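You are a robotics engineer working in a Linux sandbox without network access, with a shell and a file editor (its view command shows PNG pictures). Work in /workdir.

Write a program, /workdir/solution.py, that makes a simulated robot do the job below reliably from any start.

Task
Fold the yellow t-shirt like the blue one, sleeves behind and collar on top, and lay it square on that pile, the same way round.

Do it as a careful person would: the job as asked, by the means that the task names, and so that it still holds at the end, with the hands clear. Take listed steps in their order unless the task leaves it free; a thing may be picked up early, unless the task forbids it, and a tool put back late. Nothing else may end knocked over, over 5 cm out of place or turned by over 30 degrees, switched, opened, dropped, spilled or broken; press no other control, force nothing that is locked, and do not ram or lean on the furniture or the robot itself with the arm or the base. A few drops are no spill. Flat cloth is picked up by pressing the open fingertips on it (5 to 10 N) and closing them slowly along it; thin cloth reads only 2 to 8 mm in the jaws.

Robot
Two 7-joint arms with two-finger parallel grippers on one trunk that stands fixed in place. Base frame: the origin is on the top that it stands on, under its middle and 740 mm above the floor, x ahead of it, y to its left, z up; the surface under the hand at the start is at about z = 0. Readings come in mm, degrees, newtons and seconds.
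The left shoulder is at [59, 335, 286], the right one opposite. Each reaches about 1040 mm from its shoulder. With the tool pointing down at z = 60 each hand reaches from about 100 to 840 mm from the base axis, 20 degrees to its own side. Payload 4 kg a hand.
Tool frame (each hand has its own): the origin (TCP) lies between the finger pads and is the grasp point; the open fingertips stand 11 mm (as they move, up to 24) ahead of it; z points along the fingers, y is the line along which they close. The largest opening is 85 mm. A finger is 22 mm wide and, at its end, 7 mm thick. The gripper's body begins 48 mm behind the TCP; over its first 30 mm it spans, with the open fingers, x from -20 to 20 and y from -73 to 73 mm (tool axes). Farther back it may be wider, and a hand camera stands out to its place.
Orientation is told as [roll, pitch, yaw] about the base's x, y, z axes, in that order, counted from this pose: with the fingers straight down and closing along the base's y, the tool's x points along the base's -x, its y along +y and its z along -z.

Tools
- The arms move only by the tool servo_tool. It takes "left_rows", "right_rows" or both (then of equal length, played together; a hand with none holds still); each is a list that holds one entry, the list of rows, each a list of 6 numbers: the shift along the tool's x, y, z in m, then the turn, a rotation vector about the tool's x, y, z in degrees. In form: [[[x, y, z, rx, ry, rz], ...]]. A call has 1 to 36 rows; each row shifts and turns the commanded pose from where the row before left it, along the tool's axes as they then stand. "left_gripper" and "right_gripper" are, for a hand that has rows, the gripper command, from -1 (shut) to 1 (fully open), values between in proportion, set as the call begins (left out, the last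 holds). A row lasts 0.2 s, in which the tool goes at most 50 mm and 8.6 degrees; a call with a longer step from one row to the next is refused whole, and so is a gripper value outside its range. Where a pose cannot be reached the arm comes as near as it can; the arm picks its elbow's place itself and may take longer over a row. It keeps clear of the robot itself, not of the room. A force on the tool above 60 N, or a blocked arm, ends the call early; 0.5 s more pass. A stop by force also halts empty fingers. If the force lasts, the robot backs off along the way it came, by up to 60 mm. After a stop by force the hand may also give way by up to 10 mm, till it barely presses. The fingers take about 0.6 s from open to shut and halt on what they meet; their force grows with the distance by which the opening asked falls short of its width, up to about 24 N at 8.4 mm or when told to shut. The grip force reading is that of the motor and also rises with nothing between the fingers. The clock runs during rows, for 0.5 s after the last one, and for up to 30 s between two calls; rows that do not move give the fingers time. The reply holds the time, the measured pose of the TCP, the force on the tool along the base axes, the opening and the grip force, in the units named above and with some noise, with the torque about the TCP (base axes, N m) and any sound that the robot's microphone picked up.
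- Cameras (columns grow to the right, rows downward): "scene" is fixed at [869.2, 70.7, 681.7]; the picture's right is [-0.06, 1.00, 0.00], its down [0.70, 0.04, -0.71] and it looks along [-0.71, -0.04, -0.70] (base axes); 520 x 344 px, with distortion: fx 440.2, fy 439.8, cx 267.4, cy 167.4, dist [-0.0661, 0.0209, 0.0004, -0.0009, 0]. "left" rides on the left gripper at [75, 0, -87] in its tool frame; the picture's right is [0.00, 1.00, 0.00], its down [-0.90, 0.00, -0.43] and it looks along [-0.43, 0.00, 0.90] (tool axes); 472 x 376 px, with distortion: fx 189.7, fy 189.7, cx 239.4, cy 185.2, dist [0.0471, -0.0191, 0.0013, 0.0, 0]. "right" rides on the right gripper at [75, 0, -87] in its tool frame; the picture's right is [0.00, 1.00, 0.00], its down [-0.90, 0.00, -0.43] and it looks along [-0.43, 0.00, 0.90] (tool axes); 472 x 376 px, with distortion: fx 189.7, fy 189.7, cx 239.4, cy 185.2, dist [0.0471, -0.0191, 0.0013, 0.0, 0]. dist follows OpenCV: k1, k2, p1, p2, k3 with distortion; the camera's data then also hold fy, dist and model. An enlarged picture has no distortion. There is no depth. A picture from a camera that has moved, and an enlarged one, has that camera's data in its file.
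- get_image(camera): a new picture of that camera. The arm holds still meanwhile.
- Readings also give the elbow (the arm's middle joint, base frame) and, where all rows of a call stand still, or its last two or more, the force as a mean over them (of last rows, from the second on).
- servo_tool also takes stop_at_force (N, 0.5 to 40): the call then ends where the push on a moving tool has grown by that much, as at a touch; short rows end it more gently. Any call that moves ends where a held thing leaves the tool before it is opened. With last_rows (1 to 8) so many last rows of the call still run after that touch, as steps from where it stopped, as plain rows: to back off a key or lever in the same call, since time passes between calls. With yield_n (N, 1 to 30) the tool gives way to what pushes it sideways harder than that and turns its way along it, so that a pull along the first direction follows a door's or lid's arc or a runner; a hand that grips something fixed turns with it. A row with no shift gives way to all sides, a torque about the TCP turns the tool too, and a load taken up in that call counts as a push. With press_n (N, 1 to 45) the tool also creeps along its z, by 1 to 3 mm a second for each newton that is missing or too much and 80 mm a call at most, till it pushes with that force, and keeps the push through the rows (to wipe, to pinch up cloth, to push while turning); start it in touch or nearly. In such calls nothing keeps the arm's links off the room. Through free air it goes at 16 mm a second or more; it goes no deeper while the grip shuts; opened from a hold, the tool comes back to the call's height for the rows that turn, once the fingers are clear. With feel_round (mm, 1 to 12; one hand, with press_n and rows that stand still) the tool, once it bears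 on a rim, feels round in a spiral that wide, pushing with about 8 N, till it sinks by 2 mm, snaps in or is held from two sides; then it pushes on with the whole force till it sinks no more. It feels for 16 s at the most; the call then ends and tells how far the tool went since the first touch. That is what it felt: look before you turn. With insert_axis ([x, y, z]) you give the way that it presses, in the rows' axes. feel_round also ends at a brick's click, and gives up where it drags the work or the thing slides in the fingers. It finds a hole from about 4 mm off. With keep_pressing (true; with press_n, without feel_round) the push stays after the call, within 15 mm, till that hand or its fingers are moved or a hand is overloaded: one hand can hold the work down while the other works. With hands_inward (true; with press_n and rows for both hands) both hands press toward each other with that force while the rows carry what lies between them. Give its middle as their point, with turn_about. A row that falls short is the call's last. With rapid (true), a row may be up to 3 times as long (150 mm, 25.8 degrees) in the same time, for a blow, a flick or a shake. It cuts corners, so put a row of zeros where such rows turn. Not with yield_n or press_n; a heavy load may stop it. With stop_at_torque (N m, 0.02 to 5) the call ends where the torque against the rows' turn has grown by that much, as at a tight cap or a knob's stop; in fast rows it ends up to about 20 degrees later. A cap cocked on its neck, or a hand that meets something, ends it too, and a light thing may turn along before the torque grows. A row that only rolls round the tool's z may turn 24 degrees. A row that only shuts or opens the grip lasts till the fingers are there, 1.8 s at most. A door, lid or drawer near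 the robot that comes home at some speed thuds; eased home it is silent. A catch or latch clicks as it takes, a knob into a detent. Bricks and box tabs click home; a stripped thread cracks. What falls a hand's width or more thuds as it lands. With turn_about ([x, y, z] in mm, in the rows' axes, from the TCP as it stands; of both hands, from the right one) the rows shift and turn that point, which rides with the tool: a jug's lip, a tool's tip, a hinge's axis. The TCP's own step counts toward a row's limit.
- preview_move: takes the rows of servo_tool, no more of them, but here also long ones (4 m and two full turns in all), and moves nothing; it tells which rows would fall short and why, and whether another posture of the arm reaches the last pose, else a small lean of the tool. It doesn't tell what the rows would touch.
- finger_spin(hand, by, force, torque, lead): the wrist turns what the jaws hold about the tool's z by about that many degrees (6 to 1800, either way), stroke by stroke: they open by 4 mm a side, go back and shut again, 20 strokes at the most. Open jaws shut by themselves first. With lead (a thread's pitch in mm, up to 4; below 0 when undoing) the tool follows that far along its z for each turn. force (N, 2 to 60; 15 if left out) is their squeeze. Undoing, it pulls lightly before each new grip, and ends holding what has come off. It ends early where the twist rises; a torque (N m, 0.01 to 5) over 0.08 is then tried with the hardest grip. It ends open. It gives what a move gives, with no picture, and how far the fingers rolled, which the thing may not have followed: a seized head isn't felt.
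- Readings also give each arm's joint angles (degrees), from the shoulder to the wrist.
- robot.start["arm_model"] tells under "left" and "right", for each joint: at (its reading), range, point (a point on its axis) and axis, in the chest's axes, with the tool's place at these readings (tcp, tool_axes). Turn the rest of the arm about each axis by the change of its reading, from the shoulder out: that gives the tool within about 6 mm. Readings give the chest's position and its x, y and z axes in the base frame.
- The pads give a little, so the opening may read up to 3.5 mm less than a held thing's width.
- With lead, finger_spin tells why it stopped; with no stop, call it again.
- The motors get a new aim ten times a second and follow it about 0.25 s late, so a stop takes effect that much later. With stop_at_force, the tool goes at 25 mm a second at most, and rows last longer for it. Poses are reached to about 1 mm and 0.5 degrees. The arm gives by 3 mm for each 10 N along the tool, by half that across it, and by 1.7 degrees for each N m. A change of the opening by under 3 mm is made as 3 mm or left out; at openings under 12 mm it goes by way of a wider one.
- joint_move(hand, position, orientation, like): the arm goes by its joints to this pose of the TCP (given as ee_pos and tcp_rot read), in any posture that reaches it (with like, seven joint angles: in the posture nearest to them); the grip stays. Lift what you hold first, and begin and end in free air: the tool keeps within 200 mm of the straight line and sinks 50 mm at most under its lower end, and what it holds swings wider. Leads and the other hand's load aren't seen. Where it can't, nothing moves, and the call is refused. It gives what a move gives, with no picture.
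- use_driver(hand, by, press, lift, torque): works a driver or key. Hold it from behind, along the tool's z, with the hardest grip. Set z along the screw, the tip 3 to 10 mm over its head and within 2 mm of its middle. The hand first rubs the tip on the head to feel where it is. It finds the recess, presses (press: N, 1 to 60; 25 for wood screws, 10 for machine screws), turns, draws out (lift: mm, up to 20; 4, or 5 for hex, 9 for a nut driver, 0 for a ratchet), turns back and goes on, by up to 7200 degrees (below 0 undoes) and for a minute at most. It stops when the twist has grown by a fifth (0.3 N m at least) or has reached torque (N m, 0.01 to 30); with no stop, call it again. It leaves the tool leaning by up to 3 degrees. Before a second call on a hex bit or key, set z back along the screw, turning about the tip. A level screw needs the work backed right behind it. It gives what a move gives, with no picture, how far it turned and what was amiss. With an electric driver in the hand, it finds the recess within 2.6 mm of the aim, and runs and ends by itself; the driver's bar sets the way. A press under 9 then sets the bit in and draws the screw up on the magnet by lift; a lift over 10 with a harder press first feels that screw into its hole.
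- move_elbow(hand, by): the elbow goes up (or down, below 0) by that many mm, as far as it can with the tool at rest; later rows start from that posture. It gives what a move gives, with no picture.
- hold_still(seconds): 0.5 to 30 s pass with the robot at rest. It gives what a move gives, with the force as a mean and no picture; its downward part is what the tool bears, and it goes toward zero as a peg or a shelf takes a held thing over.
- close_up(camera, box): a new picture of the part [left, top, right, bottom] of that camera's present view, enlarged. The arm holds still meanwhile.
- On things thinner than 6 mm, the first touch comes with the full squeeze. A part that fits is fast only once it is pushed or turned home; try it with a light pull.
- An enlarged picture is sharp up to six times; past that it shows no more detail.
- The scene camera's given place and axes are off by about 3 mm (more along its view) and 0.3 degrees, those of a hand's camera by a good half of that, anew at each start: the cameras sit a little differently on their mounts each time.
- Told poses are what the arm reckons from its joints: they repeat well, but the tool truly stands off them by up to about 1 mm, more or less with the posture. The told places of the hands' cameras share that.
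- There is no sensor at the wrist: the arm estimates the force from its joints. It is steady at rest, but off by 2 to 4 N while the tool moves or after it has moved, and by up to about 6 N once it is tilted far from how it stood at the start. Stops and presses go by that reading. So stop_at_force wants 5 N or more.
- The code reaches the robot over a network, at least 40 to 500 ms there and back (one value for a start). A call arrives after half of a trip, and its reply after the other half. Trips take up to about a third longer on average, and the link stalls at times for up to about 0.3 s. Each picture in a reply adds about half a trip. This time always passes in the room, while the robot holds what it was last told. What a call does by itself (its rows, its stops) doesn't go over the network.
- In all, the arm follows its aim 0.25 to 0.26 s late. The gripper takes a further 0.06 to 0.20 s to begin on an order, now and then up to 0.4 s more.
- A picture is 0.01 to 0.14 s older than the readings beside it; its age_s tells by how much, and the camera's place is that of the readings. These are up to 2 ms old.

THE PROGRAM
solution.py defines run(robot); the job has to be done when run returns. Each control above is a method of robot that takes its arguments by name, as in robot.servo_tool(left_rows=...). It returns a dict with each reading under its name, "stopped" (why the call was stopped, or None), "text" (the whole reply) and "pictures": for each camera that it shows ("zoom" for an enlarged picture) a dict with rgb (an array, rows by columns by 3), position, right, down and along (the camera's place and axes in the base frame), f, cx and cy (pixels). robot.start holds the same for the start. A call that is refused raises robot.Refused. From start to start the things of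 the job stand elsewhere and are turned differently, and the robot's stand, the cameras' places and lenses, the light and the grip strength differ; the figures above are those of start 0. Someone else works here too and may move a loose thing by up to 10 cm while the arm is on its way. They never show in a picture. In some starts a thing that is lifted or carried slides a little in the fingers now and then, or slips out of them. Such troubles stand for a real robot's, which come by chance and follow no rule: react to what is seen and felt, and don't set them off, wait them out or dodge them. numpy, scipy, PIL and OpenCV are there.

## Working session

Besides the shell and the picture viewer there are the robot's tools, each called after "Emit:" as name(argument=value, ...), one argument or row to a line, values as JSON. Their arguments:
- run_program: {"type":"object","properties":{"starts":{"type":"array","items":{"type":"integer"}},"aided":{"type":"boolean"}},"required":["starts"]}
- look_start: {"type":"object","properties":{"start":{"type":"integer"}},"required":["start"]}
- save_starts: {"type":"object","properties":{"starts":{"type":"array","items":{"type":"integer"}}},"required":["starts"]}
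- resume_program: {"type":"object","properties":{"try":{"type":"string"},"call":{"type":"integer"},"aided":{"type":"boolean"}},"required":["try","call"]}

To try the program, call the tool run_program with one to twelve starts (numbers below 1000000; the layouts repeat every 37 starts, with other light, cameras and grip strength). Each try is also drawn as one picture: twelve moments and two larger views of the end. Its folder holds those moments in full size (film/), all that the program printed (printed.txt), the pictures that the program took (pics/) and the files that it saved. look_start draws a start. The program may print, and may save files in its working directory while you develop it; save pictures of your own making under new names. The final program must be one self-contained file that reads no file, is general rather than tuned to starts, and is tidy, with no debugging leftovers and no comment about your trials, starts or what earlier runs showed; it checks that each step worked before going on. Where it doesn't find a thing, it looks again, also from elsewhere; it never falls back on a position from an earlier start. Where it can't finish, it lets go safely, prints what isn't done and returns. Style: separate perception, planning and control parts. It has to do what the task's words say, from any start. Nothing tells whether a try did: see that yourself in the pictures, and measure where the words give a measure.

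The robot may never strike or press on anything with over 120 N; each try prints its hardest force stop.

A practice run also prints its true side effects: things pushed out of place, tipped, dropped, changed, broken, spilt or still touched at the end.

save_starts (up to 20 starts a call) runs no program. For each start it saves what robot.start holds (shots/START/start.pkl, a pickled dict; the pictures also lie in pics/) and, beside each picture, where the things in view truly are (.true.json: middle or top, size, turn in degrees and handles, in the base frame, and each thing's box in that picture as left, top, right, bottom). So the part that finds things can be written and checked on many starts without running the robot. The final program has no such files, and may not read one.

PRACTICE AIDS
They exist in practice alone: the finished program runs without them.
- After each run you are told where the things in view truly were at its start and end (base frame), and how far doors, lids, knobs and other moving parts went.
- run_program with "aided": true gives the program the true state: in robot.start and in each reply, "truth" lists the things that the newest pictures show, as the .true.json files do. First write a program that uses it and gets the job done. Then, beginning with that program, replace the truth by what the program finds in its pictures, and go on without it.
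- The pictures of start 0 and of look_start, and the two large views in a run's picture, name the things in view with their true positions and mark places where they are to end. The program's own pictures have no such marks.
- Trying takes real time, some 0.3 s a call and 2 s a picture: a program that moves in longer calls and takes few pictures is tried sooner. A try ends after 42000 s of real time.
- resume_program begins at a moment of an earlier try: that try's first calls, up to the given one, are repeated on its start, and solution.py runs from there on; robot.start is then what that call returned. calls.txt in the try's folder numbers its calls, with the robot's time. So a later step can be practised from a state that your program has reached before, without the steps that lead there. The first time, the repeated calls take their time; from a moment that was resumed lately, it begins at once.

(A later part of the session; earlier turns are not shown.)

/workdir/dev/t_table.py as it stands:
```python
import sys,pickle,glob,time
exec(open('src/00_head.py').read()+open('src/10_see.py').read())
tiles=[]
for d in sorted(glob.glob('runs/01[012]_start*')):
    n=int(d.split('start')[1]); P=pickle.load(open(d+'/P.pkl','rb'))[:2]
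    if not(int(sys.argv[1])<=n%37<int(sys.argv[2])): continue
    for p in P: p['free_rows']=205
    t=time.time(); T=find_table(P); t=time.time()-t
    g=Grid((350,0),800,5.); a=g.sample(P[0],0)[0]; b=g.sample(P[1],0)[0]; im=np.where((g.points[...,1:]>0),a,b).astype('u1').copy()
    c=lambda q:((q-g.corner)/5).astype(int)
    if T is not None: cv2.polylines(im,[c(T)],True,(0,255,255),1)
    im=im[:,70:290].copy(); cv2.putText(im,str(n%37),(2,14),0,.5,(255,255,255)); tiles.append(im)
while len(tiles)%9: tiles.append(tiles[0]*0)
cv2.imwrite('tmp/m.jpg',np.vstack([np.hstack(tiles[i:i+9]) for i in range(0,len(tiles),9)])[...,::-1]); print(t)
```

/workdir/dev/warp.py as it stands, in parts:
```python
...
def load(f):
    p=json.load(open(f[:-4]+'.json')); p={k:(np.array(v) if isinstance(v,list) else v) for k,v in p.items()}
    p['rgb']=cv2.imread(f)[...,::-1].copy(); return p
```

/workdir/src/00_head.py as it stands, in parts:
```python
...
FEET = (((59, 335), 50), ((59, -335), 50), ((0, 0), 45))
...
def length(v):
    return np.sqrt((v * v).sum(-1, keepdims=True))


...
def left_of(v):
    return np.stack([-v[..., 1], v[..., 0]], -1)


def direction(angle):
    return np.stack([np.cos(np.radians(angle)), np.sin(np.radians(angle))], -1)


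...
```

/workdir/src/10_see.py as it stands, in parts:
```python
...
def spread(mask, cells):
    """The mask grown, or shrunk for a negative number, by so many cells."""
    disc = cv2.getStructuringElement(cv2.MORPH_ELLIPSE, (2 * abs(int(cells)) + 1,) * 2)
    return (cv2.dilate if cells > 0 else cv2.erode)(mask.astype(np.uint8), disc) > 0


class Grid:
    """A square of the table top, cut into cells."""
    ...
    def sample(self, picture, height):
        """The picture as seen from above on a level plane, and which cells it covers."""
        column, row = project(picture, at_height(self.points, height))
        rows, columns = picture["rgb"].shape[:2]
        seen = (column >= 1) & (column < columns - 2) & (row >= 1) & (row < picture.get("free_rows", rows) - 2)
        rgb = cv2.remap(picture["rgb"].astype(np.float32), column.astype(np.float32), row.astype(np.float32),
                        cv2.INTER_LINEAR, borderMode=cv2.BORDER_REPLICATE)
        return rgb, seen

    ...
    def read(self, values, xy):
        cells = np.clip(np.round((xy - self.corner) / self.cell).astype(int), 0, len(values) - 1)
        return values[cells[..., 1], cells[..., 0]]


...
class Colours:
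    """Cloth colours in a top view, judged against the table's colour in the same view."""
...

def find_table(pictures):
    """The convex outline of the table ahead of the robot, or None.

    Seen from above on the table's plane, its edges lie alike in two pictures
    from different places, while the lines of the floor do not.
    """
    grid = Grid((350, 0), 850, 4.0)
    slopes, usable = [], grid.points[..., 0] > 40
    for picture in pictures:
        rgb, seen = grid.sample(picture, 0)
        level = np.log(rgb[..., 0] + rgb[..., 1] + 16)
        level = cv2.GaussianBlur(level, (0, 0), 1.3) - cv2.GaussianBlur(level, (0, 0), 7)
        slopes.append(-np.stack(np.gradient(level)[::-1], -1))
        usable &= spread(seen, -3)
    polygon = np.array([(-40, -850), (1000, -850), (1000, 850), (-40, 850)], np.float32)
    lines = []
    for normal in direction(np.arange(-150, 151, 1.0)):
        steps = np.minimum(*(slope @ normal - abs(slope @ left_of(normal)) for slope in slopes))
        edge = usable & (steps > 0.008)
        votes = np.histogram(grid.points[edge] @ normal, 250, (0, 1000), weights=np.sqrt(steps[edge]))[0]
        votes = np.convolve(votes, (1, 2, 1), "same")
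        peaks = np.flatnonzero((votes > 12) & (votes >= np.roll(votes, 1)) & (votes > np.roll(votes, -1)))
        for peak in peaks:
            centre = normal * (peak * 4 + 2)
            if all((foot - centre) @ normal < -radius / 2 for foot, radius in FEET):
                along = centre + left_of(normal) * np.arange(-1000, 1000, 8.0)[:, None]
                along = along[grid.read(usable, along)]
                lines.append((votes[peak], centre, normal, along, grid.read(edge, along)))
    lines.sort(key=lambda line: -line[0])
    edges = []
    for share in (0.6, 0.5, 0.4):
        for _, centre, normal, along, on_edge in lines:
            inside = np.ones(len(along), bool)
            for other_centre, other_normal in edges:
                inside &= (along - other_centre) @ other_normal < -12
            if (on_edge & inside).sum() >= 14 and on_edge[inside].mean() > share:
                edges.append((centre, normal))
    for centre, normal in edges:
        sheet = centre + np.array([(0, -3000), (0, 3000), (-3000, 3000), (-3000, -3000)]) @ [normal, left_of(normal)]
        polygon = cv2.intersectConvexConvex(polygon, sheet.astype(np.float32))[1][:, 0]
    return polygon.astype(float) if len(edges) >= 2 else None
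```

View /workdir/tmp/m.jpg

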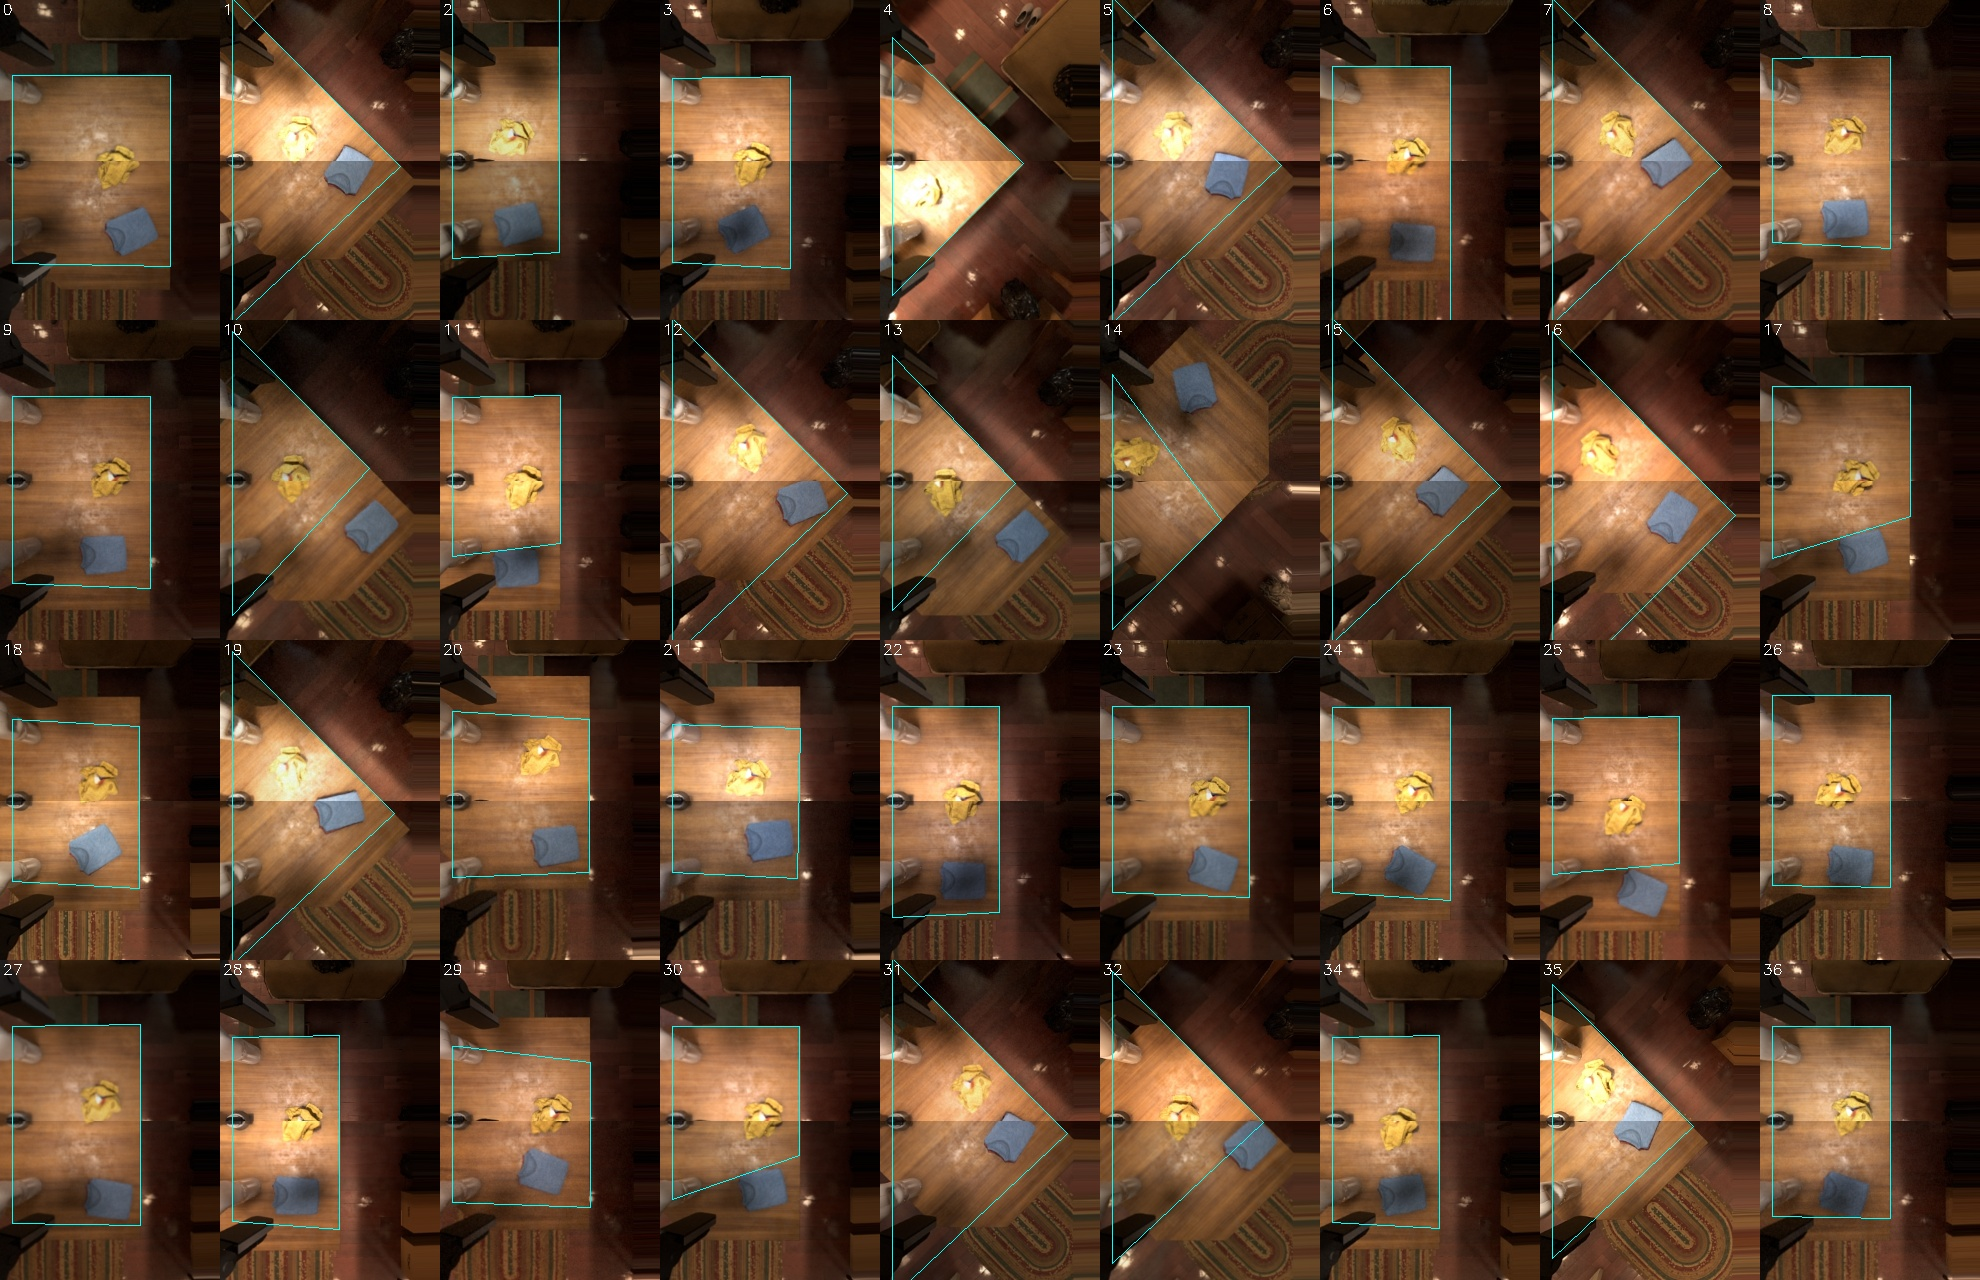

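```bash
cd /workdir; cat > tmp/t.py <<'EOF'
import sys,pickle,glob,time
exec(open('src/00_head.py').read()+open('src/10_see.py').read())
D={int(d.split('start')[1])%37:d for d in glob.glob('runs/01[012]_start*')}
rows=[]
for n in (0,13,14,20,4,25):
    P=pickle.load(open(D[n]+'/P.pkl','rb'))[:2]
    g=Grid((350,0),800,4.); L=[];C=[]
    for p in P:
        p['free_rows']=205; rgb,seen=g.sample(p,0); l=np.log(cv2.GaussianBlur(rgb,(0,0),1.2)+8); L.append(l)
    d=L[0]-L[1]; d=d-np.median(d[180:220,130:180],(0,1))
    hp=[l.mean(-1)-cv2.GaussianBlur(l.mean(-1),(0,0),5) for l in L]
    e=cv2.GaussianBlur(abs(hp[0]-hp[1]),(0,0),2)
    a=np.clip(d*150+128,0,255); b=np.repeat(np.clip(e*2500,0,255)[...,None],3,-1)
    lv=np.maximum(*[l[...,1]-np.median(l[180:220,130:180,1]) for l in L]); c=np.repeat(np.clip(lv*120+200,0,255)[...,None],3,-1)
    rows.append(np.vstack([x[:,100:350] for x in(a,b,c)]))
cv2.imwrite('tmp/m.jpg',np.hstack(rows).astype('u1')[...,::-1])
EOF
python3 tmp/t.py
```

```text
(no output)
```

View /workdir/tmp/m.jpg

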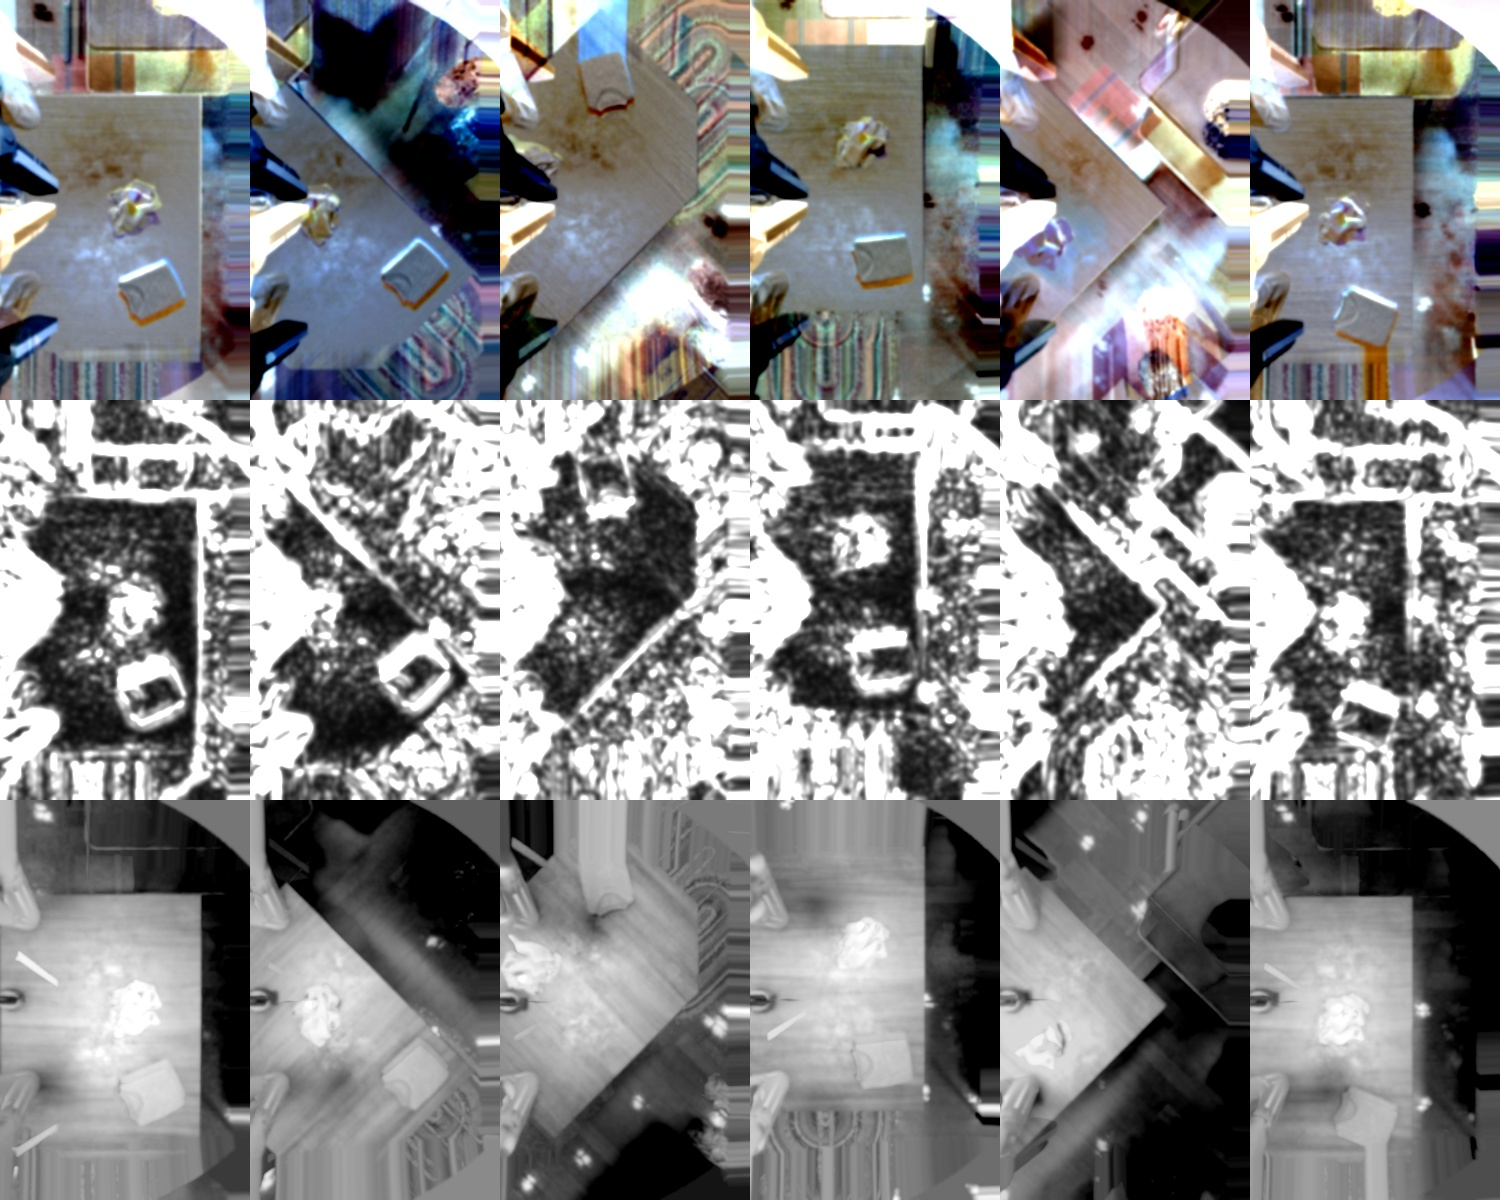

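```bash
cd /workdir; python3 - <<'EOF'
s=open('src/10_see.py').read()
i=s.index('def find_table(')
s=s[:i]+'''def find_table(pictures):
    """The convex outline of the table ahead of the robot, or None.

    Seen from above on the table's plane, two pictures from different places
    agree on the table and on its edges, but not on the floor beyond them.
    """
    grid = Grid((350, 0), 850, 4.0)
    details, darks = [], []
    usable = grid.points[..., 0] > 40
    for picture in pictures:
        rgb, seen = grid.sample(picture, 0)
        level = np.log(rgb[..., 0] + rgb[..., 1] + 16)
        details.append(cv2.GaussianBlur(level, (0, 0), 1.2) - cv2.GaussianBlur(level, (0, 0), 5))
        colours = Colours(rgb, seen & (length(grid.points - (300, 0))[..., 0] < 300))
        cloth = (colours.brightness > -1) & ((colours.blueness > 0.7) | (colours.yellowness > 0.3))
        darks.append(colours.brightness < -1)
        usable &= spread(seen, -3) & ~spread(spread(cloth, -6), 10)
    floor = (cv2.GaussianBlur(abs(details[0] - details[1]), (0, 0), 2) > 0.035) | darks[0] & darks[1]
    slopes = [-np.stack(np.gradient(detail)[::-1], -1) for detail in details]
    points, slopes = grid.points[usable], [slope[usable] for slope in slopes]

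    lines = []
    for normal in direction(np.arange(-150, 151, 1.0)):
        steps = np.minimum(*(slope @ normal - abs(slope @ left_of(normal)) for slope in slopes))
        on_edge = steps > 0.008
        for beyond in (28, 48):
            on_edge[on_edge] = grid.read(floor, points[on_edge] + normal * beyond)
        edge = np.zeros_like(usable)
        edge[usable] = on_edge
        votes = np.histogram(points[on_edge] @ normal, 250, (0, 1000), weights=steps[on_edge])[0]
        votes = np.convolve(votes, (1, 2, 1), "same")
        for peak in np.flatnonzero((votes > 1.2) & (votes >= np.roll(votes, 1)) & (votes > np.roll(votes, -1))):
            centre = normal * (peak * 4 + 2)
            if all((foot - centre) @ normal < -radius / 2 for foot, radius in FEET):
                along = centre + left_of(normal) * np.arange(-1000, 1000, 8.0)[:, None]
                along = along[grid.read(usable, along)]
                lines.append((votes[peak], centre, normal, along, grid.read(edge, along)))

    edges = []
    for share in (0.6, 0.5, 0.4):
        for _, centre, normal, along, on_edge in sorted(lines, key=lambda line: -line[0]):
            inside = np.ones(len(along), bool)
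            for other_centre, other_normal in edges:
                inside &= (along - other_centre) @ other_normal < -16
            if (on_edge & inside).sum() >= 12 and on_edge[inside].mean() > share:
                edges.append((centre, normal))
    polygon = np.array([(-40, -600), (1000, -600), (1000, 600), (-40, 600)], np.float32)
    for centre, normal in edges:
        sheet = centre + np.array([(0, -3000), (0, 3000), (-3000, 3000), (-3000, -3000)]) @ [normal, left_of(normal)]
        polygon = cv2.intersectConvexConvex(polygon, sheet.astype(np.float32))[1][:, 0]
    return polygon.astype(float) if edges else None
'''
open('src/10_see.py','w').write(s)
EOF
python3 dev/t_table.py 0 37
```

```text
0.37990570068359375
```

View /workdir/tmp/m.jpg

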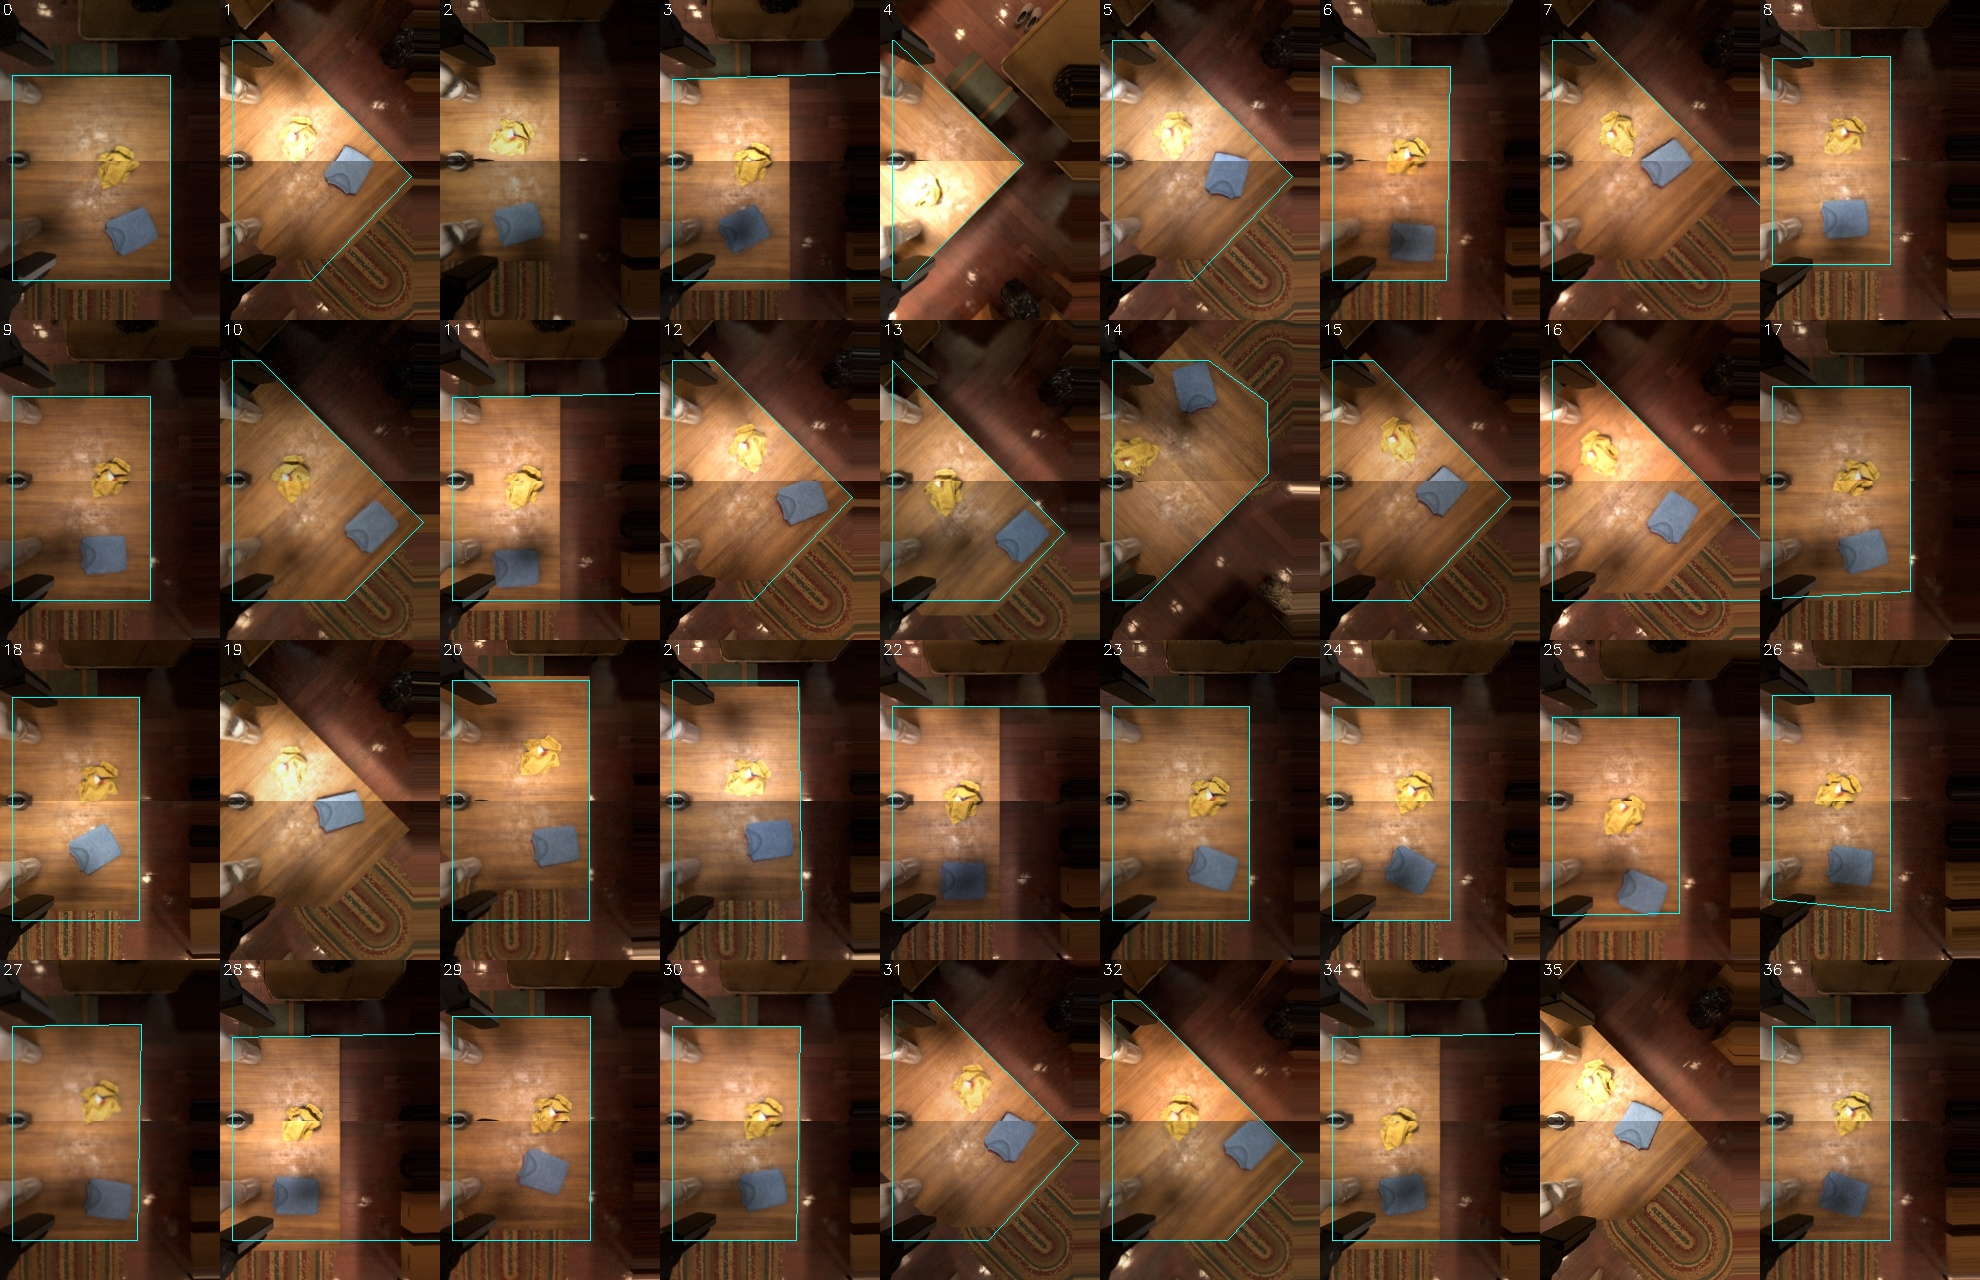

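```bash
cd /workdir; python3 - <<'EOF'
s=open('src/10_see.py').read()
s=s.replace("""            on_edge[on_edge] = grid.read(floor, points[on_edge] + normal * beyond)
""","""            on_edge[on_edge] = grid.read(floor, points[on_edge] + normal * beyond) | (steps[on_edge] > 0.024)
""").replace("for share in (0.6, 0.5, 0.4):","for share in (0.6, 0.5, 0.4, 0.3):").replace("if (on_edge & inside).sum() >= 12 and on_edge[inside].mean() > share:","if (on_edge & inside).sum() >= 7 / share and on_edge[inside].mean() > share:")
open('src/10_see.py','w').write(s)
EOF
sed -i 's/tiles.append(im)/tiles.append(cv2.resize(im,None,fx=.7,fy=.7,interpolation=cv2.INTER_AREA))/; s/%9/%12/; s/i+9/i+12/; s/,9)\])/,12)])/' dev/t_table.py; python3 dev/t_table.py 0 37
```

```text
0.4562499523162842
```

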